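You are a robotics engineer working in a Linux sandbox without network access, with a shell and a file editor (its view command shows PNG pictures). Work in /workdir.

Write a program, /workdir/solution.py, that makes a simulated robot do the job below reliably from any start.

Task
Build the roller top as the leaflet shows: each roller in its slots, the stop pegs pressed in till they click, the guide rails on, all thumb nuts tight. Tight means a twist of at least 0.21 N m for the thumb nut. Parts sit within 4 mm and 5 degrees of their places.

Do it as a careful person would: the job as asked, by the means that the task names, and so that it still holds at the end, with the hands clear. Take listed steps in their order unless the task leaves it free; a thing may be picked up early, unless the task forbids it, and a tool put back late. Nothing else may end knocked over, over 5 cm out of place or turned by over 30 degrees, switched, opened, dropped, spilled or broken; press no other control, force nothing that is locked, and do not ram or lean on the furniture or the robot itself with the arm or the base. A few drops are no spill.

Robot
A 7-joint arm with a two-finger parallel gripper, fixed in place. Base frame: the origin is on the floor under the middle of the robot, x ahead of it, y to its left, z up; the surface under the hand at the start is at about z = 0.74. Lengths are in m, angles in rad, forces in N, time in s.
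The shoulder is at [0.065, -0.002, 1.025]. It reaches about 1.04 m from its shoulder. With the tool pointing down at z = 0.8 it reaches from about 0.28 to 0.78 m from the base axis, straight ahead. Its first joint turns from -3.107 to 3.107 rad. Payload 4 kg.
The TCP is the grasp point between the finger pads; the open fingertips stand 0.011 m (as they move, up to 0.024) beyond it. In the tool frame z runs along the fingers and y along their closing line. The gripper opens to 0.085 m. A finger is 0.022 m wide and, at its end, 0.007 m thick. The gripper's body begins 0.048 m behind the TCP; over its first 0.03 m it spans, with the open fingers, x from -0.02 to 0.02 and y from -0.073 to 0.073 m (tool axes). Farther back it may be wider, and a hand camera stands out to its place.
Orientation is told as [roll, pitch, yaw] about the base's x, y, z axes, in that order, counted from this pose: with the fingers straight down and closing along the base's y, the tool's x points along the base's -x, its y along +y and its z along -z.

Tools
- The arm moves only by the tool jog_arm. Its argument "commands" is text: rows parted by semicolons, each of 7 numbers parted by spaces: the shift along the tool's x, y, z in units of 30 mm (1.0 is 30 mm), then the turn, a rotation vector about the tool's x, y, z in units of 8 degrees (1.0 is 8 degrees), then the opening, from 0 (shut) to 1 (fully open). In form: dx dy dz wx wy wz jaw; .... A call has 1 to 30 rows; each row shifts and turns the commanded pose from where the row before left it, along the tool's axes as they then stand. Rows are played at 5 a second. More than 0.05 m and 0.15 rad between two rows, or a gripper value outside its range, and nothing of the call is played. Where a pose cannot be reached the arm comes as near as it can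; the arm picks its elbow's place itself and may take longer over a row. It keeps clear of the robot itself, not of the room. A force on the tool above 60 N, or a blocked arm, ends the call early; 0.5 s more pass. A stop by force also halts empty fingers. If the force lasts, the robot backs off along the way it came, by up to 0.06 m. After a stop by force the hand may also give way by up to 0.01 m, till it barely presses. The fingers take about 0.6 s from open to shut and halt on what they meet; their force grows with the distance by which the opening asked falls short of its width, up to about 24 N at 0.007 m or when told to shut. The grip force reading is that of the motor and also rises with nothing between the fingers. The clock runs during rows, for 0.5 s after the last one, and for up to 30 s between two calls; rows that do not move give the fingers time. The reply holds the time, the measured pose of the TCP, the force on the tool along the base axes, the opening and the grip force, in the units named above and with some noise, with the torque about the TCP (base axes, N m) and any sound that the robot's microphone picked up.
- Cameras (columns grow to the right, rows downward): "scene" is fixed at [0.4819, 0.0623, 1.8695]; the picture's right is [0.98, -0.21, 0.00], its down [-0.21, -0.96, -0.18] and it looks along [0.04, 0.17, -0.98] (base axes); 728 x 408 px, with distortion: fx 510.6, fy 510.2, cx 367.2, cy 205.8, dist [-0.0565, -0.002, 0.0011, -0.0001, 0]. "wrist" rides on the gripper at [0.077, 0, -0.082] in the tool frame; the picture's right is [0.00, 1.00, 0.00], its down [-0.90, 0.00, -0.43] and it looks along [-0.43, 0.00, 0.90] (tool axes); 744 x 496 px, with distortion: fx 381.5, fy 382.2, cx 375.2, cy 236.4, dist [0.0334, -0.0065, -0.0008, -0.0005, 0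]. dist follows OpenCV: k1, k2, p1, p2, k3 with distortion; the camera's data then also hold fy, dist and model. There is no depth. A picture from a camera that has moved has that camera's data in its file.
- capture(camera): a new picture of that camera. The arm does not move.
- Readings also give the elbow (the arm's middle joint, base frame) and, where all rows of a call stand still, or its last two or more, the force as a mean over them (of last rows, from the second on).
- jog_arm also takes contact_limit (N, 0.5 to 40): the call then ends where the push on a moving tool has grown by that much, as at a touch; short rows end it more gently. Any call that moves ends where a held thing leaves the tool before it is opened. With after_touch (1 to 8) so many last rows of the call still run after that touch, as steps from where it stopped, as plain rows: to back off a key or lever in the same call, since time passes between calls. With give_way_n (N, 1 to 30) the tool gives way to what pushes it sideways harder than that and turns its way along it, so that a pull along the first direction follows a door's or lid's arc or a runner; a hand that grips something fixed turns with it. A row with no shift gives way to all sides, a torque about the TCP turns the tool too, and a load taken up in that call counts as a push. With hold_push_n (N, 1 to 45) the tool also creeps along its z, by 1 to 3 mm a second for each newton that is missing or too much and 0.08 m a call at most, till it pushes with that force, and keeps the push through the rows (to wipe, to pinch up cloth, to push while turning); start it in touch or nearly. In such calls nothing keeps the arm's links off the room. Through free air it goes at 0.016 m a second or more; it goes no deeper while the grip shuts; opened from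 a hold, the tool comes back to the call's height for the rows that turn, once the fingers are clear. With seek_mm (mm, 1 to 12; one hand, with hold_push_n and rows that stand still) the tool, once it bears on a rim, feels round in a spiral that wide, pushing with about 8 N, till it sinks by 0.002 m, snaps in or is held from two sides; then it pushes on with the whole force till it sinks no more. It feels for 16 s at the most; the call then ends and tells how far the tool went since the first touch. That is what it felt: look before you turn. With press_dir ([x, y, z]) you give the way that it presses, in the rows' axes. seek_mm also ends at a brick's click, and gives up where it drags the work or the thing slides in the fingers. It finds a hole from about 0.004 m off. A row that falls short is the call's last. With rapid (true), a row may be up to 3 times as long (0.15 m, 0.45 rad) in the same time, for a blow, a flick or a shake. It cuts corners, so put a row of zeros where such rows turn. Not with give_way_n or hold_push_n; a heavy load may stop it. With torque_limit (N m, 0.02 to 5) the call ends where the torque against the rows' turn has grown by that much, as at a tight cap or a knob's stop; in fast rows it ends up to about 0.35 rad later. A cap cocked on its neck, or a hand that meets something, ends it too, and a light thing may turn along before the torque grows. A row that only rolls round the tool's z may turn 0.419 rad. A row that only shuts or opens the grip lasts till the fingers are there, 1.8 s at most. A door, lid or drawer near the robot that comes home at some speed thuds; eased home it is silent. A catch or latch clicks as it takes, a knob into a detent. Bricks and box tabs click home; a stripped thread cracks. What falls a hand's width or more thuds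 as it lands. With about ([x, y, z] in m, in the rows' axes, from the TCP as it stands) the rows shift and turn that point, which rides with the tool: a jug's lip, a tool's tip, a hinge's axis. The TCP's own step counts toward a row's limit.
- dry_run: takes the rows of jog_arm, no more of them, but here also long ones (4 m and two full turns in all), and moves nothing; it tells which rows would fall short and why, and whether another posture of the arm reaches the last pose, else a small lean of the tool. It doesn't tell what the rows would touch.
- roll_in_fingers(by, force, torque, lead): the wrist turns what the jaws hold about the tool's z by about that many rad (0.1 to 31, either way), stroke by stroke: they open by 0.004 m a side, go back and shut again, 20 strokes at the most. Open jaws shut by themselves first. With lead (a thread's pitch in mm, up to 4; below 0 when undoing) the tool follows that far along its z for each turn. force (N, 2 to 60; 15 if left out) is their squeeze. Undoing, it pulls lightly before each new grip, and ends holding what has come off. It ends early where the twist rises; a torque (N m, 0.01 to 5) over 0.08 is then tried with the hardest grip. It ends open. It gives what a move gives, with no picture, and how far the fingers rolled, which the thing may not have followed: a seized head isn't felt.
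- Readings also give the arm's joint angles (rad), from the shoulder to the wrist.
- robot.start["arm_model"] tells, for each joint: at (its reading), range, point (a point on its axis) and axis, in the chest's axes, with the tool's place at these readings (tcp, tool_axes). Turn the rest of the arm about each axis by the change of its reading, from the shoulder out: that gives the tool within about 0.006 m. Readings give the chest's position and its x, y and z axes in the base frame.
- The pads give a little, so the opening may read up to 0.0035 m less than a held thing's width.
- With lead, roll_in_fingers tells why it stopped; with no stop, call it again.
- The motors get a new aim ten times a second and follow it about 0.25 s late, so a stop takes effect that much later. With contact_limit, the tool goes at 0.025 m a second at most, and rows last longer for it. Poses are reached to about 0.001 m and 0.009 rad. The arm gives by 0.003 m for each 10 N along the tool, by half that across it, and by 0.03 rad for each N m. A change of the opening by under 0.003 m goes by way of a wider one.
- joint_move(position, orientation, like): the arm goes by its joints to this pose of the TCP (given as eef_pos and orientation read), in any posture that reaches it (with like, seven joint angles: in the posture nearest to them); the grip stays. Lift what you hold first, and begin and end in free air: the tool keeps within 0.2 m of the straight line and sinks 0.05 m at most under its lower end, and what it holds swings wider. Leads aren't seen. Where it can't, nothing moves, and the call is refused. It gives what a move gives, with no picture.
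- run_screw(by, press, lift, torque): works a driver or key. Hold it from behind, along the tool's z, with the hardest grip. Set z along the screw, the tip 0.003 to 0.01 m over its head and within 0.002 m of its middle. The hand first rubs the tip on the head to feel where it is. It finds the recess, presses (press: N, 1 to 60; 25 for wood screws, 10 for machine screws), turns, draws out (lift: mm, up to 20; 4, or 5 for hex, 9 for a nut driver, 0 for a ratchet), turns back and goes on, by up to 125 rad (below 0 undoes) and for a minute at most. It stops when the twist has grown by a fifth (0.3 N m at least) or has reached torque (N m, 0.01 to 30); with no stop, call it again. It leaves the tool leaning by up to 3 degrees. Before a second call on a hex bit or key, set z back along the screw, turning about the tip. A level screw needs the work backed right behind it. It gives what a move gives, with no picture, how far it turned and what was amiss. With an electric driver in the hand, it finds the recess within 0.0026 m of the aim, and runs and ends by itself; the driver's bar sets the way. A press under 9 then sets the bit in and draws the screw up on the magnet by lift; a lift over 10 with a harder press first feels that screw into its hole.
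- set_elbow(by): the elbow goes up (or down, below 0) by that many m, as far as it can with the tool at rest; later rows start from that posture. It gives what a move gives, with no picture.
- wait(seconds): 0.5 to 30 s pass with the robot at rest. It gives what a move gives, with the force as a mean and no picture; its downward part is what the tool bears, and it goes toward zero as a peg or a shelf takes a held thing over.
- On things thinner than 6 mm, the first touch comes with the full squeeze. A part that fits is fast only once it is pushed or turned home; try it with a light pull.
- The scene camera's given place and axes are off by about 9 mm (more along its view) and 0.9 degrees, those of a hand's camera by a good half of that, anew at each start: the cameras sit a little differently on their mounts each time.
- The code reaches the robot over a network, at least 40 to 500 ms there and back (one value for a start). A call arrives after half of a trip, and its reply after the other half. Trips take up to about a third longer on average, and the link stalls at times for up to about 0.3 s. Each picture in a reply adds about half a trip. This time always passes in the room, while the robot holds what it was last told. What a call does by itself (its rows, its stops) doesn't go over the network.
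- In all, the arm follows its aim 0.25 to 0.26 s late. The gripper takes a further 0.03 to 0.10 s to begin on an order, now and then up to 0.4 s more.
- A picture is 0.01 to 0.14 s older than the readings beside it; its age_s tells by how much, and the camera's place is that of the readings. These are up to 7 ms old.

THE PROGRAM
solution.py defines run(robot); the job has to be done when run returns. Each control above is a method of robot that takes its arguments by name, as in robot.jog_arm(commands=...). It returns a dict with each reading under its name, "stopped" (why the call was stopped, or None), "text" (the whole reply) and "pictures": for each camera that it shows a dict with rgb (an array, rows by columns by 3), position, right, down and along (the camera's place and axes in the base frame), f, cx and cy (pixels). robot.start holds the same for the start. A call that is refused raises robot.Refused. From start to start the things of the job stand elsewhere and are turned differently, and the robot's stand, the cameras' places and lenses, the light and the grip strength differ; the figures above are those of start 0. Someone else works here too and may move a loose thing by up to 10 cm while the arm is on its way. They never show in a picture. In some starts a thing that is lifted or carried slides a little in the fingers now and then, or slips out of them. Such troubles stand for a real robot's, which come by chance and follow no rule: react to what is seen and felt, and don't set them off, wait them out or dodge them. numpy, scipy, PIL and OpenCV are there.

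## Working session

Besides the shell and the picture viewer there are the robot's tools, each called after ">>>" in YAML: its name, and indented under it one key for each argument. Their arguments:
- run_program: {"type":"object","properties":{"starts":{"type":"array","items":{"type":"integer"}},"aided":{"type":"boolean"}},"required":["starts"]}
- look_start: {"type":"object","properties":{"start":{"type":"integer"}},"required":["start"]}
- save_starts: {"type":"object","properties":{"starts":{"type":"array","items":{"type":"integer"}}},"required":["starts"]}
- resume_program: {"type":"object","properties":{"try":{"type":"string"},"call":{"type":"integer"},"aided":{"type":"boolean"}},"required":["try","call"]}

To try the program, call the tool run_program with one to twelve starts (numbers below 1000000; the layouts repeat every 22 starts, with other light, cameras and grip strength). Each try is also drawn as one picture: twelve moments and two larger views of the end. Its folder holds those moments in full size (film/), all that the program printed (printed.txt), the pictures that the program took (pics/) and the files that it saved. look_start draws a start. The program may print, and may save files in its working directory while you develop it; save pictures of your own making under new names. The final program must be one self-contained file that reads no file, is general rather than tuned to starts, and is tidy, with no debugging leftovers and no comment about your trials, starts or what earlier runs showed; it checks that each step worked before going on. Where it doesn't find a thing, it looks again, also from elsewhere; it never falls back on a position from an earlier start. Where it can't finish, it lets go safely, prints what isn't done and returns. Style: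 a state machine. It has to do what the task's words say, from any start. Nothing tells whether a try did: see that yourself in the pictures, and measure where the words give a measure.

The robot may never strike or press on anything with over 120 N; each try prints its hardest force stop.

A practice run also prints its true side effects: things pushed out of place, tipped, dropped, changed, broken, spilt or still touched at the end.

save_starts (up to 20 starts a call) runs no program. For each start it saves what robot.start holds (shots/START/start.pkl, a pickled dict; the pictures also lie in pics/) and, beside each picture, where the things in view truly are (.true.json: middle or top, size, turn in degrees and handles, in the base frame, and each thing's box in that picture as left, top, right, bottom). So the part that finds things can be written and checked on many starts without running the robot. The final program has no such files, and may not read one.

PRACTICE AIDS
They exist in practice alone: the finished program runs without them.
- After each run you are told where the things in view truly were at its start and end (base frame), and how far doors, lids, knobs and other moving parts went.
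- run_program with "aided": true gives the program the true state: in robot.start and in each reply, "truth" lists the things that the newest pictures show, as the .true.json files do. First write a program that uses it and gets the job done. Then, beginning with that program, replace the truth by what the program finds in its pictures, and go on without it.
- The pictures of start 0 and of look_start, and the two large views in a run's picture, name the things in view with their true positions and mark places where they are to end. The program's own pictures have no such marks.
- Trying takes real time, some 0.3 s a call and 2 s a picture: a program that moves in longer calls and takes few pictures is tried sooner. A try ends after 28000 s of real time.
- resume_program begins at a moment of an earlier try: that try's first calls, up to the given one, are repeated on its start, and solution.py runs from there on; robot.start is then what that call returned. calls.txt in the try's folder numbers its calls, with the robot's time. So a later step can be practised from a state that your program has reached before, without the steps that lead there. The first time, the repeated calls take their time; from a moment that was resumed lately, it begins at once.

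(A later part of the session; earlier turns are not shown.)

View /workdir/dev/v/a.png

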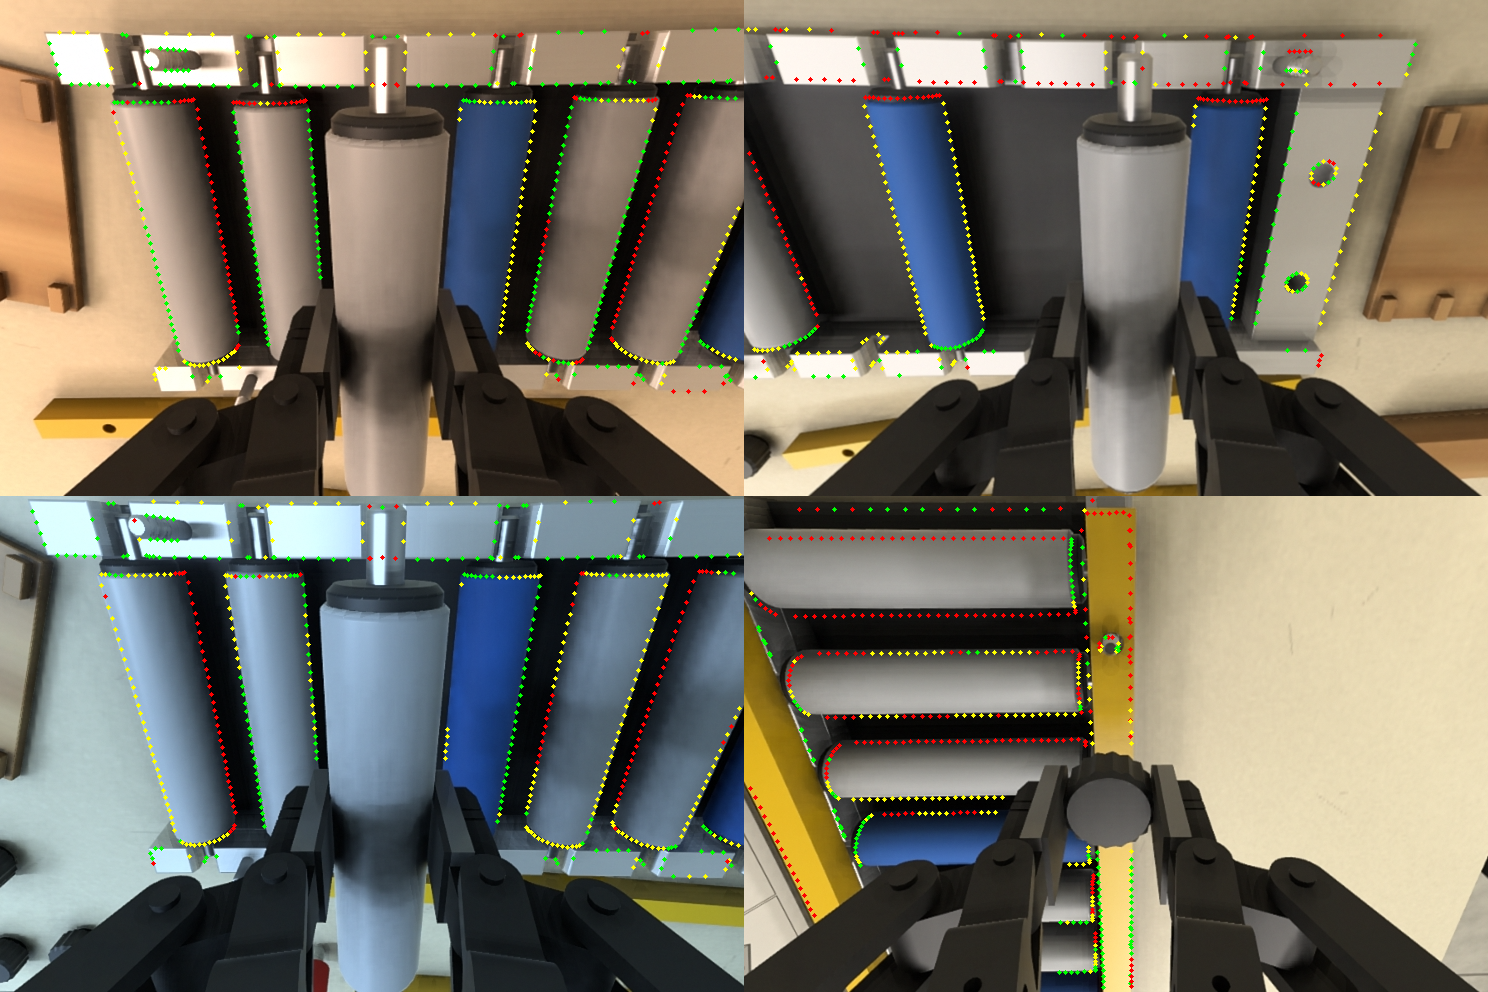

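```bash
cd /workdir && ls && ls dev && wc -l dev/p*.py solution.py && cat dev/p1_head.py
```

```text
dev
pics
runs
shots
solution.py
start0
ba0.py
build.py
cal44.pkl
cal45.pkl
cal46.pkl
cal47.pkl
cal48.pkl
cal49.pkl
cal50.pkl
cal51.pkl
cal57.pkl
cal60.pkl
cal64.pkl
cal7.pkl
cam0.py
corr7.npy
dbg.py
fitframe.py
lg.sh
lib0.py
lib1.py
mont.py
p1_head.py
p2_find.py
p3_arm.py
p4_plan.py
p5_job.py
p5_old.txt
pp.sh
t1.py
t2.py
t3.py
t4.py
t5.py
t6.py
t7.py
t8.py
t9.py
tm.py
truth.py
tv.py
undef.py
v
x7.npy
x_collect.py
x_probe.py
   573 dev/p1_head.py
   117 dev/p2_find.py
   199 dev/p3_arm.py
   147 dev/p4_plan.py
   456 dev/p5_job.py
  1523 solution.py
  3015 total
"""Builds the roller top: brake rollers, plain rollers, stop pegs, guide rails, thumb nuts.

The scene camera tells roughly where the work lies. Everything else is measured with the wrist
camera, by fitting edge models of the parts to its pictures, and checked by touch.
Lengths are in m, angles in rad, forces in N. Poses are 4 x 4 matrices in the base frame.
"""
import enum
import functools
import itertools
from dataclasses import dataclass

import cv2
import numpy as np
from scipy.spatial.transform import Rotation

# The frame, from its middle on the table: x toward the peg holes, z up.
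FRAME_HALF = 0.175
WALL_IN, WALL_OUT, WALL_TOP = 0.0645, 0.0805, 0.034
SLOT_X = -0.150 + 0.044 * np.arange(7)
SLOT_HALF, SLOT_MOUTH, SLOT_FLOOR = 0.0046, 0.0068, 0.020
PLATE_TOP = 0.007
BAR_X, BAR_TOP = 0.1408, 0.026
HOLE_X, HOLE_Y, HOLE_R, PEG_SEAT_Z = 0.158, 0.028, 0.0053, 0.037
STUD_X, STUD_Y, STUD_R, STUD_TOP = 0.128, 0.0725, 0.0029, 0.0608

# The parts, each from its middle. Rollers and rails lie along x, pegs and nuts stand along z.
ROLLER_R, ROLLER_BODY, ROLLER_CAP, ROLLER_PIN_R = 0.014, 0.059, 0.062, 0.004
PEG_R, PEG_HALF, PEG_BODY = 0.00975, 0.025, (-0.0102, 0.0238)
RAIL_R, RAIL_HALF, RAIL_HOLE_R = 0.008, 0.170, 0.0036
NUT_R, NUT_HALF, NUT_BODY, NUT_CAP_R, NUT_CAP_Z = 0.0139, 0.0085, (-0.003, 0.0083), 0.0127, 0.0098

TABLE_Z = 0.74
RACK_Z = 0.020
BRAKE_SLOTS = (3, 6)

# The hand and the arm.
TIP = 0.0237
PAD_HALF = 0.011
FULL_OPENING = 0.085
SHOULDER = np.array([0.06, 0.0, 1.025])
UPPER_ARM, FOREARM, WRIST_BACK = 0.4208, 0.3145, 0.3095
NEAREST, REACH, MOST_TWIST = 0.26, 0.726, 2.6
CAMERA_LEAN = 0.445

X, Y, Z = np.eye(3)


# ---------------------------------------------------------------------------------- geometry

def wrap(angle):
    return (angle + np.pi) % (2 * np.pi) - np.pi


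def unit(v):
    return v / (np.linalg.norm(v, axis=-1, keepdims=True) + 1e-12)


def ramp(value, low, high):
    return np.clip((value - low) / (high - low), 0, 1)


def turn(vector):
    return Rotation.from_rotvec(vector).as_matrix()


def turn_of(matrix):
    return Rotation.from_matrix(matrix).as_rotvec()


def pose(position=(0, 0, 0), axes=np.eye(3)):
    result = np.eye(4)
    result[:3, :3], result[:3, 3] = axes, position
    return result


def inverse(p):
    return pose(-p[:3, :3].T @ p[:3, 3], p[:3, :3].T)


def carry(p, points):
    return np.asarray(points) @ p[:3, :3].T + p[:3, 3]


def shifted(p, by):
    return pose(p[:3, 3] + by, p[:3, :3])


def turned(p, vector, about):
    r = turn(vector)
    return pose(about + r @ (p[:3, 3] - about), r @ p[:3, :3])


def yaw_of(p):
    return np.arctan2(p[1, 0], p[0, 0])


def tool_axes(heading, pitch=0.0, roll=0.0):
    """Fingers down with the camera toward heading; pitch swings the fingers that way too."""
    return turn(Z * heading) @ turn(X * (np.pi + roll)) @ turn(Y * pitch)


def apart(a, b):
    return np.linalg.norm(a[:2, 3] - b[:2, 3])


@dataclass
class Solid:
    """A box with rounded edges that may hide a thing or stand in the hand's way."""
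    place: np.ndarray
    half: tuple
    radius: float = 0.0

    def distance(self, points):
        q = np.abs(carry(inverse(self.place), points)) - self.half + self.radius
        return np.linalg.norm(np.maximum(q, 0), axis=-1) + np.minimum(q.max(-1), 0) - self.radius

    def hides(self, points, eye):
        back = inverse(self.place)
        p = carry(back, points)
        ray = carry(back, eye) - p + 1e-9
        half = np.array(self.half) - 0.0004
        a, b = (-half - p) / ray, (half - p) / ray
        enter, leave = np.minimum(a, b).max(1), np.maximum(a, b).min(1)
        return (leave > enter) & (leave > 0) & (enter < 1)


def block(place, low, high):
    low, high = np.array(low), np.array(high)
    return Solid(place @ pose((low + high) / 2), np.abs(high - low) / 2)


def hand_boxes(opening):
    """Corners of the boxes that make up the two fingers, in the tool frame."""
    half, back = opening / 2, 0.013 * (opening / FULL_OPENING) ** 3
    boxes = [((-PAD_HALF, half, -0.014), (PAD_HALF, half + 0.0075, TIP)),
             ((-0.008, half, -0.020), (0.008, half + 0.0135, 0.015)),
             ((-0.019, min(half, 0.012), -0.050), (0.019, half + 0.0135, -0.019)),
             ((-0.0135, half, -0.050), (0.0135, half + 0.033, -0.020))]
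    return [(np.array(low) * (1, side, 1) - Z * back, np.array(high) * (1, side, 1) - Z * back)
            for low, high in boxes for side in (-1, 1)]


HAND_BODY = (((-0.020, -0.073, -0.078), (0.020, 0.073, -0.048)), ((-0.040, -0.064, -0.150), (0.040, 0.064, -0.078)),
             ((0.040, -0.045, -0.125), (0.102, 0.045, -0.070)), ((-0.062, -0.030, -0.130), (-0.040, 0.030, -0.088)),
             ((-0.048, -0.048, -0.330), (0.082, 0.048, -0.150)))


def skin(low, high, spacing):
    """Points on the faces of a box."""
    ticks = [np.linspace(a, b, int(abs(b - a) / spacing) + 2) for a, b in zip(low, high)]
    points = np.array(list(itertools.product(*ticks)))
    return points[(np.isclose(points, low) | np.isclose(points, high)).any(1)]


@functools.lru_cache(maxsize=None)
def hand_points(opening):
    return np.vstack([skin(*box, 0.009) for box in hand_boxes(opening)] + [skin(*box, 0.025) for box in HAND_BODY])


def corners(low, high):
    return np.array(list(itertools.product(*zip(low, high))))


# ---------------------------------------------------------------------------------- pictures

def table_tint(pictures):
    """The commonest bright colour of downward pictures, which is that of the table."""
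    rgb = np.concatenate([p["rgb"][::4, ::4].reshape(-1, 3) for p in pictures]) + 1.0
    rgb = rgb[(rgb.sum(1) > np.median(rgb.sum(1))) & (rgb.max(1) < 250)]
    hue = np.log(rgb[:, [0, 2]] / rgb[:, [1]])
    counts, red, blue = np.histogram2d(*hue.T, bins=100, range=[(-0.75, 0.75)] * 2)
    i, j = np.unravel_index(cv2.GaussianBlur(counts, (0, 0), 1.2).argmax(), counts.shape)
    return np.median(rgb[np.abs(hue - (red[i], blue[j])).max(1) < 0.05], axis=0)


def camera_pose(picture):
    axes = np.array([picture["right"], picture["down"], picture["along"]]).T
    return pose(picture["position"], turn(turn_of(axes)))


class View:
    """A picture with its camera. That of the wrist sits at mount on the tool."""

    def __init__(self, picture, tint, tool=None, mount=None, opening=None, margin=4):
        self.picture, self.tool, self.opening = picture, tool, opening
        self.rgb = cv2.GaussianBlur(picture["rgb"].astype(np.float32), (0, 0), 0.7)
        self.size = np.array(self.rgb.shape[1::-1])
        self.tint = np.float32(tint)
        self.layers = {}
        self.set_mount(mount, margin)

    def set_mount(self, mount, margin=4):
        """Places the camera, and marks the pixels that the fingers leave open."""
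        self.camera = camera_pose(self.picture) if self.tool is None else self.tool @ mount
        self.eye = self.camera[:3, 3]
        hand = np.zeros(self.rgb.shape[:2], np.uint8)
        if self.tool is not None:
            for box in hand_boxes(self.opening):
                outline = self.project(carry(self.tool, corners(*box)))
                cv2.fillConvexPoly(hand, cv2.convexHull(outline.astype(np.int32)), 1)
            hand = cv2.dilate(hand, np.ones((2 * margin + 1,) * 2, np.uint8))
        self.open = np.float32(hand == 0)

    def project(self, points):
        p = self.picture
        q = (points - self.eye) @ self.camera[:3, :3]
        depth = np.maximum(q[..., 2], 1e-3)
        x, y = np.clip(q[..., 0] / depth, -2, 2), np.clip(q[..., 1] / depth, -2, 2)
        k1, k2, p1, p2 = p["dist"][:4]
        r = x * x + y * y
        gain = 1 + k1 * r + k2 * r * r
        return np.stack([p["f"] * (x * gain + 2 * p1 * x * y + p2 * (r + 2 * x * x)) + p["cx"],
                         p["fy"] * (y * gain + p1 * (r + 2 * y * y) + 2 * p2 * x * y) + p["cy"]], -1)

    @staticmethod
    def read(image, pixels, how=cv2.INTER_LINEAR):
        pixels = np.float32(pixels)
        return cv2.remap(image, pixels[..., 0], pixels[..., 1], how)

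    def colour(self, name):
        """How much each pixel looks like the named colour, from 0 to 1."""
        if not self.layers:
            soft = (cv2.GaussianBlur(self.rgb, (0, 0), 0.7) + 2) / self.tint
            r, g, b = soft[..., 0], soft[..., 1], soft[..., 2]
            cool, green = np.log(b / r), np.log(g / r)
            plain = ramp(np.abs(cool), 0.15, 0.08) * ramp(np.abs(green), 0.10, 0.05)
            lit = g[(plain > 0.9) & (g > 0.5)]
            value = soft.mean(2) / (np.median(lit) if lit.size > 0.05 * g.size else 1.0)
            table = plain * ramp(value, 0.35, 0.5)
            red = ramp(green, -0.55, -0.85) * ramp(cool, -0.2, -0.4)
            yellow = ramp(np.log(b / g), -0.16, -0.32) * ramp(green / np.minimum(cool, -0.01), 0.36, 0.27)
            grey = ramp(cool, 0.06, 0.15) * ramp(cool, 0.9, 0.6)
            self.layers = {
                "table": table, "thing": 1 - table, "red": red, "yellow": yellow,
                "blue": ramp(cool, 0.6, 0.95) * ramp(np.log(b / g), 0.3, 0.5),
                "grey": grey * ramp(value, 0.27, 0.42),
                "paper": grey * ramp(value, 0.5, 0.7),
                "dark": ramp(value, 0.62, 0.42) * ramp(cool, -0.2, -0.05) * ramp(cool, 0.9, 0.6),
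                "wood": ramp(cool, -0.15, -0.28) * ramp(green, -0.1, -0.18) * (1 - red) * (1 - yellow)}
        return np.float32(self.layers[name])


def share(views, colour, points, solids=()):
    """The mean of a colour over the points, wherever they are in sight."""
    total, count = 0.0, 0
    for view in views:
        visible = in_sight(points, view.eye, solids)
        if len(visible):
            pixels = view.project(visible)[None]
            seen = view.read(view.open, pixels) > 0.9
            total, count = total + view.read(view.colour(colour), pixels)[seen].sum(), count + seen.sum()
    return total / max(count, 1)


def from_above(views, colour, centre, radius, step):
    """A map of a colour on the level plane through centre, from -0.5 to 0.5 (0: unseen), and its points."""
    ticks = np.arange(-radius, radius, step)
    grid = centre + ticks[None, :, None] * X + ticks[:, None, None] * Y
    total = count = np.zeros(grid.shape[:2], np.float32)
    for view in views:
        pixels = view.project(grid)
        seen = view.read(view.open, pixels) > 0.9
        total, count = total + (view.read(view.colour(colour), pixels) - 0.5) * seen, count + seen
    return total / np.maximum(count, 1), grid


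# ------------------------------------------------------------------------------- edge models
# An edge sample is a row: its point, the way its edge runs, and the way into its surface.

def line(a, b, count, inward=Z):
    a, b = np.array(a, float), np.array(b, float)
    points = a + (b - a) * (np.arange(count)[:, None] + 1) / (count + 1)
    return np.hstack([points, np.tile(unit(b - a), (count, 1)), np.tile(inward, (count, 1))])


def ring(centre, radius, count, axis=Z, inward=1.0):
    u = Y if axis[0] else X
    angle = np.arange(count)[:, None] * 2 * np.pi / count
    out = np.cos(angle) * u + np.sin(angle) * np.cross(axis, u)
    return np.hstack([centre + radius * out, np.cross(axis, out), -inward * out])


def flanks(eye, axis, radius, low, high, count, base=np.zeros(3)):
    """The two straight edges that a cylinder shows to the eye."""
    toward = eye - base - ((eye - base) @ axis) * axis
    cosine = min(radius / np.linalg.norm(toward), 0.9)
    edges = []
    for side in (-1, 1):
        out = cosine * unit(toward) + side * np.sqrt(1 - cosine ** 2) * np.cross(axis, unit(toward))
        edges.append(line(base + radius * out + low * axis, base + radius * out + high * axis, count, -out))
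    return np.vstack(edges)


def cylinder(eye, axis, radius, low, high, count, capped=False):
    """The outline of a cylinder; if capped, that of its side alone."""
    edges = [flanks(eye, axis, radius, low, high, count)]
    for end, way in ((low, -axis), (high, axis)):
        rim = ring(end * axis, radius, 40, axis)
        side_seen = (unit(eye - rim[:, :3]) * -rim[:, 6:]).sum(1)
        if (eye - end * axis) @ way > 0 and not capped:
            edges.append(rim[side_seen < 0])
        else:
            rim[:, 6:] = -way
            edges.append(rim[side_seen > (0.25 if capped else 0)])
    return np.vstack(edges)


def roller_edges(eye):
    return cylinder(eye, X, ROLLER_R, -ROLLER_BODY, ROLLER_BODY, 30, capped=True)


def peg_edges(eye):
    return cylinder(eye, Z, PEG_R, *PEG_BODY, 10)


def nut_edges(eye):
    cap = ring(NUT_CAP_Z * Z, NUT_CAP_R, 40)
    return np.vstack([cylinder(eye, Z, NUT_R, *NUT_BODY, 4), cap[(unit(eye - cap[:, :3]) * cap[:, 6:]).sum(1) < 0.1]])


def rail_edges(eye):
    half = np.array([RAIL_HALF, RAIL_R, RAIL_R])
    edges = [ring(np.array([x, 0, RAIL_R]), RAIL_HOLE_R, 16, inward=-1.0) for x in (-STUD_X, STUD_X)]
    for (i, j, k), a, b in itertools.product(((0, 1, 2), (1, 0, 2), (2, 0, 1)), (-1, 1), (-1, 1)):
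        along, u, v = np.eye(3)[[i, j, k]]
        if (a * eye[j] > half[j]) != (b * eye[k] > half[k]):
            middle = a * half[j] * u + b * half[k] * v
            edges.append(line(middle - half[i] * along, middle + half[i] * along,
                              (70, 6, 2)[i], -unit(a * u + b * v)))
    return np.vstack(edges)


def teeth(gap):
    return zip(np.r_[-FRAME_HALF, SLOT_X + gap], np.r_[SLOT_X - gap, FRAME_HALF])


def frame_solids(place, slotted=False):
    solids = [block(place, (BAR_X, -WALL_IN, 0), (FRAME_HALF, WALL_IN, BAR_TOP)),
              block(place, (-FRAME_HALF, -WALL_IN, 0), (FRAME_HALF, WALL_IN, PLATE_TOP))]
    for s in (-1, 1):
        spans = [(-FRAME_HALF, FRAME_HALF, SLOT_FLOOR if slotted else WALL_TOP)]
        if slotted:
            spans += [(a, b, WALL_TOP - 0.003) for a, b in teeth(SLOT_HALF)]
            spans += [(a, b, WALL_TOP) for a, b in teeth(SLOT_MOUTH)]
        else:
            solids += [Solid(place @ pose((x, s * STUD_Y, STUD_TOP / 2)), (0.003, 0.003, STUD_TOP / 2))
                       for x in (-STUD_X, STUD_X)]
        solids += [block(place, (a, s * WALL_IN, 0), (b, s * WALL_OUT, top)) for a, b, top in spans]
    return solids


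def fixed_frame_edges():
    edges = [line((x, -0.06, z), (x, 0.06, z), 16)
             for x, z in ((BAR_X, BAR_TOP), (FRAME_HALF, BAR_TOP), (-FRAME_HALF, PLATE_TOP))]
    for s in (-1, 1):
        edges.append(ring(np.array([HOLE_X, s * HOLE_Y, BAR_TOP]), HOLE_R, 14))
        edges.append(line((-FRAME_HALF, s * WALL_OUT, PLATE_TOP), (FRAME_HALF, s * WALL_OUT, PLATE_TOP), 16))
        for a, b in teeth(SLOT_MOUTH):
            edges.append(line((a, s * WALL_IN, WALL_TOP), (b, s * WALL_IN, WALL_TOP), 5))
            edges.append(line((a, s * WALL_OUT, WALL_TOP), (b, s * WALL_OUT, WALL_TOP), 3))
            edges += [line((x, s * WALL_IN, WALL_TOP), (x, s * WALL_OUT, WALL_TOP),
                           4 if abs(x) == FRAME_HALF else 2) for x in (a, b)]
        for x, y in itertools.product(SLOT_X, (s * WALL_IN, s * WALL_OUT)):
            edges.append(line((x - SLOT_HALF, y, SLOT_FLOOR), (x + SLOT_HALF, y, SLOT_FLOOR), 1))
            edges += [line((x + d, y, SLOT_FLOOR + 0.001), (x + d, y, WALL_TOP - 0.005), 2)
                      for d in (-SLOT_HALF, SLOT_HALF)]
    return np.vstack(edges)


FRAME_EDGES = fixed_frame_edges()
FRAME_BODY = frame_solids(pose(), slotted=True)


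def in_sight(edges, eye, solids):
    hidden = np.zeros(len(edges), bool)
    for solid in solids:
        hidden |= solid.hides(edges[:, :3], eye)
    return edges[~hidden]


def frame_edges(eye):
    studs = [flanks(eye, Z, STUD_R, WALL_TOP + 0.002, STUD_TOP - 0.001, 5, np.array([x, y, 0]))
             for x in (-STUD_X, STUD_X) for y in (-STUD_Y, STUD_Y)]
    return in_sight(np.vstack([FRAME_EDGES] + studs), eye, FRAME_BODY)


@dataclass(frozen=True)
class Kind:
    name: str
    edges: object
    colour: str
    half: tuple             # of the box around it
    width: float = 0.0      # between the fingers
    rest: float = 0.0       # height of its middle where it waits
    low: float = 0.0        # how far under its middle the fingertips may reach
    entry: float = 0.0      # how far over its seat it first meets the frame
    home: float = 0.0       # how far over its seat it may come to rest when it is set down

    @property
    def long(self):
        return self.half[0] > 0.05

    def solid(self, place):
        return Solid(place, self.half, 0.0 if self is RAIL else 0.7 * min(self.half))


ROLLER_BOX = (ROLLER_CAP, ROLLER_R, ROLLER_R)
FRAME = Kind("roller frame", frame_edges, "thing", (FRAME_HALF, WALL_OUT, WALL_TOP))
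BRAKE = Kind("brake roller", roller_edges, "blue", ROLLER_BOX, 0.028, RACK_Z, 0.012, 0.014, 0.003)
PLAIN = Kind("plain roller", roller_edges, "grey", ROLLER_BOX, 0.028, RACK_Z, 0.012, 0.014, 0.003)
PEG = Kind("stop peg", peg_edges, "red", (PEG_R, PEG_R, PEG_HALF), 0.020, PEG_HALF, 0.001, 0.015, 0.0135)
RAIL = Kind("guide rail", rail_edges, "yellow", (RAIL_HALF, RAIL_R, RAIL_R), 0.016, RAIL_R, 0.003, 0.027, 0.003)
NUT = Kind("thumb nut", nut_edges, "dark", (NUT_R, NUT_R, NUT_HALF), 0.028, NUT_HALF, 0.006, 0.011, 0.009)
ROLLERS = (BRAKE, PLAIN)
BUILD_ORDER = (BRAKE, PLAIN, PEG, RAIL, NUT)


# ----------------------------------------------------------------------------------- fitting

PROFILE_STEP = 0.5
SCATTER = np.random.default_rng(0).uniform(-1, 1, (4000, 6))


@dataclass
class Fit:
    place: np.ndarray
    support: float = 0.0    # share of the edge samples in sight that found an edge
    found: int = 0          # how many did
    seen: float = 0.0       # share of the edge samples that is in sight
    spread: np.ndarray = None


@dataclass
class Profiles:
    """Edge strength across the model's edges in one view, and how the edges move with the pose."""
    points: np.ndarray
    slope: np.ndarray
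    offsets: np.ndarray
    strength: np.ndarray
    total: int

    def rows(self, about, axes):
        return np.hstack([self.slope @ axes, np.cross(self.points - about, self.slope) @ axes])

    def peaks(self):
        """The offset of the likeliest edge for each sample, and whether there is one."""
        s = self.strength
        crest = (s[:, 1:-1] >= s[:, :-2]) & (s[:, 1:-1] > s[:, 2:])
        near = np.exp(-0.5 * (self.offsets[1:-1] / self.offsets[-1]) ** 2)
        k = (crest * s[:, 1:-1] * near).argmax(1) + 1
        before, peak, after = (s[np.arange(len(s)), k + d] for d in (-1, 0, 1))
        fine = np.clip(0.5 * (before - after) / np.minimum(before - 2 * peak + after, -1e-6), -0.5, 0.5)
        return self.offsets[k] + fine * PROFILE_STEP, crest.any(1) & (peak > 0.03)


def profiles(view, kind, place, solids, span):
    edges = kind.edges(carry(inverse(place), view.eye))
    total, axes = len(edges), place[:3, :3]
    edges = np.hstack([carry(place, edges[:, :3]), edges[:, 3:6] @ axes.T, edges[:, 6:] @ axes.T])
    edges = in_sight(edges, view.eye, solids)
    pixels = view.project(edges[:, :3])
    inside = (pixels > 4).all(1) & (pixels < view.size - 5).all(1)
    inside[inside] = view.open[pixels[inside, 1].astype(int), pixels[inside, 0].astype(int)] > 0
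    if inside.sum() < 4:
        return None
    points, pixels, edges = edges[inside, :3], pixels[inside], edges[inside]
    motion = np.stack([view.project(points + 1e-4 * e) - pixels for e in (X, Y, Z)], -1) / 1e-4
    along = unit(np.einsum("nij,nj->ni", motion, edges[:, 3:6]))
    across = np.c_[-along[:, 1], along[:, 0]]
    across *= np.where(np.einsum("ni,nij,nj->n", across, motion, edges[:, 6:]) > 0, -1, 1)[:, None]
    count = int(span / PROFILE_STEP) + 5
    offsets = np.arange(-count, count + 1) * PROFILE_STEP
    track = pixels[:, None] + offsets[None, :, None] * across[:, None]
    rgb = sum(view.read(view.rgb, track + d * along[:, None], cv2.INTER_CUBIC) for d in (-1, 0, 1)) / 3
    step = np.linalg.norm(rgb[:, 5:-3] - rgb[:, 3:-5], axis=2)
    strength = step / (np.linalg.norm(rgb, axis=2).mean(1, keepdims=True) + 60)
    if kind is not FRAME:
        colour = view.read(view.colour(kind.colour), track)
        weight = ramp(colour[:, :-8] - colour[:, 8:], 0.05, 0.4)
        if kind is PLAIN:       # it may lie against the frame, which is as grey
            weight = np.maximum(weight, 0.5 * colour[:, :-8])
        if kind is NUT:         # its top may shine grey, and the frame's floor is as dark
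            weight = np.maximum(weight, 0.7 * np.maximum(colour, view.read(view.colour("grey"), track))[:, :-8])
        if kind is RAIL:        # its holes are yellow inside, but dark
            weight = np.maximum(weight, ramp(rgb[:, :-8, 0] / (rgb[:, 8:, 0] + 5), 1.5, 2.0))
        strength *= weight
    strength *= view.read(view.open, track[:, 4:-4]) > 0.9
    return Profiles(points, np.einsum("ni,nij->nj", across, motion), offsets[4:-4], strength, total)


def nudged(place, change, axes):
    return shifted(turned(place, axes @ change[3:], place[:3, 3]), axes @ change[:3])


def robust_step(rows, offsets, prior, pull, scale=2.0):
    """Least squares for rows @ step = offsets that discounts outliers and keeps near pull."""
    step = np.zeros(rows.shape[1])
    for _ in range(6):
        weight = 1 / (1 + ((offsets - rows @ step) / scale) ** 2)
        normal = (rows.T * weight) @ rows + np.diag(prior ** -2.0)
        step = np.linalg.solve(normal, (rows.T * weight) @ offsets + pull / prior ** 2)
        scale = max(0.6, scale * 0.7)
    return step, np.sqrt(np.diag(np.linalg.inv(normal)))


def all_profiles(view, kind, place, solids, span, built):
    """The profiles of a model and of the parts built into it, which are given as (kind, local pose)."""
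    bodies = [k.solid(place @ local) for k, local in built]
    taken = [profiles(view, kind, place, [*solids, *bodies], span)]
    for (k, local), own in zip(built, bodies):
        others = [body for body in bodies if body is not own]
        taken.append(profiles(view, k, place @ local, [*solids, *others, *frame_solids(place)], span))
    return [p for p in taken if p is not None]


def vote(views, kind, place, solids, play, axes, built):
    """The change of pose within play that brings the most edge samples onto edges."""
    changes = np.vstack([np.zeros(6), SCATTER * play])
    score = np.zeros(len(changes))
    for view in views:
        scale = view.picture["f"] / np.linalg.norm(view.eye - place[:3, 3])
        span = np.clip(scale * (max(play[:3]) + 0.5 * max(kind.half) * max(play[3:])), 4, 60)
        for p in all_profiles(view, kind, place, solids, span, built):
            soft = cv2.GaussianBlur(np.float32(np.tanh(p.strength / 0.08)), (0, 1), 1 + span / 8, sigmaY=0.01)
            index = (p.rows(place[:3, 3], axes) @ changes.T - p.offsets[0]) / PROFILE_STEP + 0.5
            score += np.take_along_axis(soft, np.clip(index, 0, soft.shape[1] - 1).astype(int), 1).sum(0)
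    return changes[(score * (1 - 0.03 * ((changes / play) ** 2).sum(1))).argmax()]


def fit(views, kind, guess, play, solids=(), axes=None, search=True, built=()):
    """Fits a model. play bounds the shifts along and the turns about the given axes."""
    axes = guess[:3, :3] if axes is None else axes
    play = np.maximum(play, 1e-6)
    place, total = guess, np.zeros(6)
    if search:
        for part in (1.0, 0.35):
            change = vote(views, kind, place, solids, play * part, axes, built)
            place, total = nudged(place, change, axes), total + change
    for span in (4.0, 3.0, 2.5):
        taken = [p for view in views for p in all_profiles(view, kind, place, solids, span, built)]
        if not taken:
            return Fit(guess)
        rows = np.vstack([p.rows(place[:3, 3], axes) for p in taken])
        offsets, valid = (np.concatenate(part) for part in zip(*(p.peaks() for p in taken)))
        change, spread = robust_step(rows[valid], offsets[valid], play / 2, -total)
        place, total = nudged(place, change, axes), total + change
    good = valid & (np.abs(offsets - rows @ change) < (1.6 if kind is NUT else 1.1))
    return Fit(place, good.mean(), int(good.sum()), len(good) / sum(p.total for p in taken), spread)


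def calibrate(views, places, mount):
    """The camera's true mount and the frame's pose, from the frame as fitted in each view."""
    place = places[0]
    prior = np.array([0.02, 0.02, 0.0005, 1e-5, 1e-5, 0.05] + [0.006] * 3 + [0.01] * 3)
    total = np.zeros(12)
    total[2] = place[2, 3] - TABLE_Z
    for span in (2.5, 5.0, 4.0, 3.0, 2.5, 2.5):
        rows, offsets = [], []
        for view, own in zip(views, places):
            p = profiles(view, FRAME, own, (), span)
            offset, valid = p.peaks()
            gap = p.points - carry(place @ inverse(own), p.points)
            offsets.append((offset + (p.slope * gap).sum(1))[valid])
            rows.append(np.hstack([p.rows(place[:3, 3], np.eye(3)), -p.rows(view.eye, view.camera[:3, :3])])[valid])
        rows, offsets = np.vstack(rows), np.concatenate(offsets)
        change = robust_step(rows, offsets, prior, -total, scale=2.0 if places[0] is places[-1] else 20.0)[0]
        total += change
        place = nudged(place, change[:6], np.eye(3))
        mount = mount @ pose(change[6:9], turn(change[9:]))
        places = [place] * len(views)
        for view in views:
            view.set_mount(mount, 8)
    return mount, place
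```

```bash
cd /workdir && cat dev/p2_find.py dev/p3_arm.py
```

```text
# ----------------------------------------------------------------------------------- finding

MAP_STEP = 0.003
LEAFLET_HALF, LEAFLET_LEAN = (0.21, 0.15), np.radians(30)
CLUTTER_TOP = 0.024


@dataclass(eq=False)
class Part:
    kind: Kind
    place: np.ndarray

    @property
    def solid(self):
        return self.kind.solid(self.place)


def matches(image, grid, stencil, size, yaws, spacing):
    """Yields the poses at which a stencil, given as (inside, outside) of u and v, suits the map best."""
    ticks = MAP_STEP * np.arange(-int(size / MAP_STEP), int(size / MAP_STEP) + 1)
    x, y = np.meshgrid(ticks, ticks)
    best, best_yaw = np.full(image.shape, -1, np.float32), np.zeros(image.shape)
    for yaw in yaws:
        inside, outside = stencil(x * np.cos(yaw) + y * np.sin(yaw), y * np.cos(yaw) - x * np.sin(yaw))
        kernel = np.float32(inside / inside.sum() - outside / outside.sum())
        score = cv2.filter2D(image, -1, kernel, borderType=cv2.BORDER_CONSTANT)
        best_yaw[score > best] = yaw
        best = np.maximum(best, score)
    while best.max() > 0.25:
        at = np.unravel_index(best.argmax(), best.shape)
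        place = pose(grid[at], turn(Z * best_yaw[at]))
        yield best[at], place
        best[(np.abs(carry(inverse(place), grid)[..., :2]) < spacing).all(-1)] = -1


def candidates(views, kind, centre, radius, height):
    """Yields the places, best first, where something has the outline and colour of the kind."""
    length, width = kind.half[:2]
    rounding = 0.0 if kind.long else width

    def stencil(u, v):
        gap = Solid(pose(), (length, width, 1.0), rounding).distance(np.stack([u, v, 0 * u], -1))
        return gap < -0.001, (gap > 0.003) & (gap < 0.012)

    image, grid = from_above(views, kind.colour, np.r_[centre[:2], height], radius + length, MAP_STEP)
    yaws = np.linspace(0, np.pi, int(np.clip(3.5 * length / width, 36, 72)), endpoint=False) if kind.long else [0.0]
    return matches(image, grid, stencil, np.hypot(length, width) + 0.012, yaws, (length + 0.012, width + 0.012))


def on_table(frame):
    return pose((*frame[:2, 3], TABLE_Z), turn(Z * yaw_of(frame)))


def find_frame(views, centre, radius, solids, built):
    for _, place in itertools.islice(candidates(views, FRAME, centre, radius, TABLE_Z + 0.015), 4):
        fits = [fit(views, FRAME, on_table(place) @ pose(axes=turn(Z * half_turn)), (0.02, 0.02, 0.006, 0, 0, 0.08),
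                    solids, built=built) for half_turn in (0, np.pi)]
        best = max(fits, key=lambda f: f.support)
        log('frame?', [(f.support, f.found) for f in fits])  #D
        if best.support > 0.55 and best.found > 80:
            return on_table(best.place)
    return None


def find_leaflet(views, frame):
    """The leaflet leans back from its lower edge, which parts the table from its paper."""
    def stencil(u, v):
        inside = (np.abs(u) < LEAFLET_HALF[0] - 0.01) & (v > 0) & (v < 0.03)
        return inside, 1.0 * (np.abs(u) < LEAFLET_HALF[0]) * (v < 0) * (v > -0.012) + \
            1.0 * (np.abs(np.abs(u) - LEAFLET_HALF[0] - 0.035) < 0.025) * (v > 0) * (v < 0.03)

    image, grid = from_above(views, "paper", frame[:3, 3], 0.55, MAP_STEP)
    yaws = azimuth_of(frame[:3, 3]) - np.pi / 2 + np.linspace(-1, 1, 50)
    for score, place in itertools.islice(matches(image, grid, stencil, 0.28, yaws, (0.3, 0.03)), 6):
        if score > 0.4 and apart(place, frame) < 0.36 and radius_of(place[:3, 3]) > radius_of(frame[:3, 3]):
            leaning = place @ pose(axes=turn(X * -LEAFLET_LEAN))
            return [block(leaning, (-LEAFLET_HALF[0], 0, 0), (LEAFLET_HALF[0], 0.08, 2 * LEAFLET_HALF[1]))]
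    return []


def over_frame(frame, place, margin=0.0):
    return (np.abs(carry(inverse(frame), place[:3, 3])[:2]) < np.array(FRAME.half[:2]) + margin).all()


def find_parts(views, kind, wanted, frame, solids):
    """As many as are wanted of the parts of a kind that wait on the table."""
    height = TABLE_Z + kind.rest
    play = (0.012, 0.008, 0.006, 0, 0, 0.06) if kind.long else (0.008, 0.008, 0.002, 0, 0, 0)
    found = []
    for score, place in itertools.islice(candidates(views, kind, frame[:3, 3], 0.66, height), 14):
        if len(found) == wanted:
            break
        if over_frame(frame, place, 0.012 * (kind is PLAIN)) or not share(views, kind.colour, place[None, :3, 3], solids):
            continue
        result = fit(views, kind, place, play, solids)
        log('cand', kind.name, score, result.support, result.found, result.place[:3, 3])  #D
        if result.found >= 20 and result.support > 0.5 and result.support + score > 1.2 and \
                all(apart(result.place, part.place) > kind.width for part in found):
            found.append(Part(kind, result.place))
    return found


class Clutter:
    """The wooden things on the table, as something that low fingers have to keep away from."""

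    def __init__(self, views, centre):
        image, grid = from_above(views, "wood", np.r_[centre[:2], TABLE_Z + 0.015], 0.7, MAP_STEP)
        wood = cv2.morphologyEx(np.uint8(image > 0), cv2.MORPH_OPEN, np.ones((3, 3), np.uint8))
        self.gaps = MAP_STEP * (cv2.distanceTransform(1 - wood, cv2.DIST_L2, 3) -
                                cv2.distanceTransform(wood, cv2.DIST_L2, 3))
        self.corner = grid[0, 0, :2]

    def distance(self, points):
        i, j = np.moveaxis(np.clip((points[..., :2] - self.corner) / MAP_STEP + 0.5, 0, len(self.gaps) - 1), -1, 0)
        return np.maximum(self.gaps[j.astype(int), i.astype(int)], points[..., 2] - TABLE_Z - CLUTTER_TOP)


# --------------------------------------------------------------------------------------- arm

ROW_SHIFT, ROW_TURN, ROWS_PER_CALL = 0.03, np.radians(8), 30
FLIP = turn(X * np.pi)
UPRIGHT = np.diag([-1.0, 1.0, -1.0])
CAMERA_IN_TOOL = pose((0.077, 0, -0.082), turn(Y * -CAMERA_LEAN) @ turn(Z * np.pi / 2))


class Trouble(Exception):
    """A step did not go as it should."""


def azimuth_of(point):
    return np.arctan2(point[1] - SHOULDER[1], point[0] - SHOULDER[0])


def radius_of(point):
    return np.linalg.norm(point[:2] - SHOULDER[:2])


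def around(azimuth, radius, height):
    return SHOULDER * (1, 1, 0) + (radius * np.cos(azimuth), radius * np.sin(azimuth), height)


def between(a, b):
    """The shift and the turn that lead from one pose to another, in base axes."""
    return np.r_[b[:3, 3] - a[:3, 3], turn_of(b[:3, :3] @ a[:3, :3].T)]


def posture(tool):
    """With the elbow up: the wrist's distance from the shoulder, the upper arm's lean, the wrist's bend."""
    wrist = tool[:3, 3] - WRIST_BACK * tool[:3, 2] - SHOULDER
    stretch = np.linalg.norm(wrist)
    slope = np.arccos(wrist[2] / stretch)
    upper, fore = (np.arccos(np.clip((a * a + stretch ** 2 - b * b) / (2 * a * stretch), -1, 1))
                   for a, b in ((UPPER_ARM, FOREARM), (FOREARM, UPPER_ARM)))
    outward = unit(wrist * (1, 1, 0))
    return stretch, slope - upper, np.pi - slope - fore - np.arctan2(tool[:3, 2] @ outward, -tool[2, 2])


def within_reach(tool):
    """The pose, shifted in or out as far as the arm needs to reach it at ease."""
    outward = 0.003 * turn(Z * azimuth_of(tool[:3, 3])) @ X
    for _ in range(100):
        stretch, lean, _ = posture(tool)
        if stretch > REACH:
            tool = shifted(tool, -outward)
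        elif stretch < NEAREST or lean < 0.28:
            tool = shifted(tool, outward)
        else:
            break
    return tool


def polar(tool):
    """Azimuth, radius, height, twist (0 with the camera outward), pitch and roll."""
    azimuth = azimuth_of(tool[:3, 3])
    heading, roll, pitch = Rotation.from_matrix(tool[:3, :3] @ FLIP).as_euler("ZXY")
    return np.array([azimuth, radius_of(tool[:3, 3]), tool[2, 3], wrap(heading - azimuth), -pitch, roll])


def from_polar(q):
    return pose(around(*q[:3]), tool_axes(q[0] + q[3], q[4], q[5]))


def viewpoint(target, distance, heading, pitch=CAMERA_LEAN):
    """The tool pose at which the camera looks at the target from that far."""
    axes = tool_axes(heading, pitch) @ CAMERA_IN_TOOL[:3, :3]
    return within_reach(pose(target - distance * axes[:, 2], axes) @ inverse(CAMERA_IN_TOOL))


class Arm:
    """Moves the tool. aim is where it has been told to be, tool is where it is."""

    def __init__(self, robot):
        self.robot, self.reply = robot, robot.start
        self.aim, self.jaw = self.tool, self.opening
        self.keep_off, self.heard = [], ""
        self.burden = np.zeros((0, 3))      # points of what the hand holds, in the tool frame

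    @property
    def tool(self):
        axes = Rotation.from_euler("xyz", self.reply["orientation"]).as_matrix() @ UPRIGHT
        return pose(self.reply["eef_pos"], axes)

    @property
    def opening(self):
        return self.reply["opening"]

    @property
    def stopped(self):
        return self.reply["stopped"]

    @property
    def force(self):
        return np.array(self.reply.get("mean force", self.reply["ft_force"]))

    def play(self, rows, **limits):
        """Plays rows of (pose, opening). Tells whether all of them were played."""
        for first in range(0, len(rows), ROWS_PER_CALL):
            lines = []
            for target, self.jaw in rows[first:first + ROWS_PER_CALL]:
                step, self.aim = inverse(self.aim) @ target, target
                numbers = (*step[:3, 3] / ROW_SHIFT, *turn_of(step[:3, :3]) / ROW_TURN,
                           np.clip(self.jaw / FULL_OPENING, 0, 1))
                lines.append(" ".join(f"{n:.5f}" for n in numbers))
            self.reply = self.robot.jog_arm(commands=";".join(lines), **limits)
            self.heard += str(self.reply.get("heard", ""))
            trace(self, limits)  #D
            if self.stopped or "hold_push_n" in limits:
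                self.aim = self.tool
            if self.stopped:
                return False
        return True

    def rows_along(self, waypoints, jaw, step, start=None):
        rows, start = [], self.aim if start is None else start
        for goal in waypoints:
            change = between(start, goal)
            count = int(max(np.linalg.norm(change[:3]) / step, np.linalg.norm(change[3:]) / 0.14)) + 1
            rows += [(nudged(start, change * (k + 1) / count, np.eye(3)), jaw) for k in range(count)]
            start = goal
        return rows

    def move(self, *waypoints, jaw=None, step=0.035, rest=1):
        """Goes through free air, straight from each pose to the next."""
        self.run(self.rows_along(waypoints, self.jaw if jaw is None else jaw, step), rest)

    def run(self, rows, rest):
        if not self.play(rows + rows[-1:] * rest):
            raise Trouble(f"the arm was stopped: {self.stopped}")
        miss = between(self.aim, self.tool)
        distance = np.linalg.norm(miss[:3])
        self.aim = nudged(self.aim, (0.25 if distance < 0.0016 else 0.8) * miss, np.eye(3))
        if distance > 0.012:
            log(self.reply['text'])  #D
            raise Trouble("the arm did not get there")

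    def travel(self, goal, height, jaw=None, rest=3):
        """Rises to the height, swings round the base and comes down on the goal."""
        self.raise_elbow()
        start, end = polar(self.aim), polar(goal)
        joint = self.reply["joint angles"][6]
        start[3] = joint + wrap(start[3] - joint)
        start[2], end[2] = max(start[2], height), max(end[2], height)
        change = np.abs(end - start)
        count = int(max(np.hypot(change[0] * max(start[1], end[1]), np.hypot(*change[1:3])) / 0.033,
                        (change[0] + np.linalg.norm(change[3:])) / 0.13)) + 2
        route = [self.drawn_in(within_reach(from_polar(q))) for q in np.linspace(start, end, count)]
        rise = self.rows_along(route[:1], self.jaw, 0.02)
        self.run(rise + self.rows_along(route[1:] + [goal], self.jaw if jaw is None else jaw, 0.035, route[0]), rest)

    def drawn_in(self, tool):
        """The pose, drawn toward the base till the hand is clear of what stands tall."""
        inward = -0.005 * turn(Z * azimuth_of(tool[:3, 3])) @ X
        points = np.vstack([hand_points(0.05), self.burden])
        for _ in range(30):
            if all(solid.distance(carry(tool, points)).min() > 0.015 for solid in self.keep_off):
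                break
            tool = shifted(tool, inward)
        return tool

    def raise_elbow(self):
        wrist = carry(self.tool, -WRIST_BACK * Z)
        if abs((self.reply["elbow"] - SHOULDER) @ unit(np.cross(Z, wrist - SHOULDER))) > 0.1:
            log('elbow', self.reply['elbow'], self.reply['joint angles'])  #D
            self.reply = self.robot.set_elbow(by=0.2)
            self.aim = self.tool
            log('   ->', self.reply['elbow'], self.reply['joint angles'])  #D

    def settle(self, *waypoints, step=0.02):
        """Like move, but corrects what the arm falls short by, as long as it touches nothing."""
        self.move(*waypoints, step=step)
        for _ in range(3):
            miss = between(self.tool, waypoints[-1])
            if np.linalg.norm(self.force) > 8:
                raise Trouble("the hand has met something")
            if np.linalg.norm(miss[:2]) < 0.0011 and abs(miss[2]) < 0.0016:
                break
            self.move(waypoints[-1])

    def feel(self, by, limit, step=0.005):
        """Goes on by that much, or till a touch. Tells whether there was a touch."""
        return not self.play(self.rows_along([shifted(self.aim, by)], self.jaw, step), contact_limit=limit)

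    def bear_down(self, poses, force, **more):
        """Goes through the poses, all the while pushing down with that force."""
        down = (self.aim[:3, :3].T @ -Z).round(4).tolist()
        self.play([(p, self.jaw) for p in poses], hold_push_n=force, press_dir=down, **more)

    def grip(self, opening, rest=0):
        self.play([(self.aim, opening)] * (1 + rest))

    def rolling(self, by, jaw, step):
        """The rows that turn the tool about its own axis."""
        count = int(abs(by) / step) + 1
        return [(self.aim @ pose(axes=turn(Z * by * (k + 1) / count)), jaw) for k in range(count)]
```

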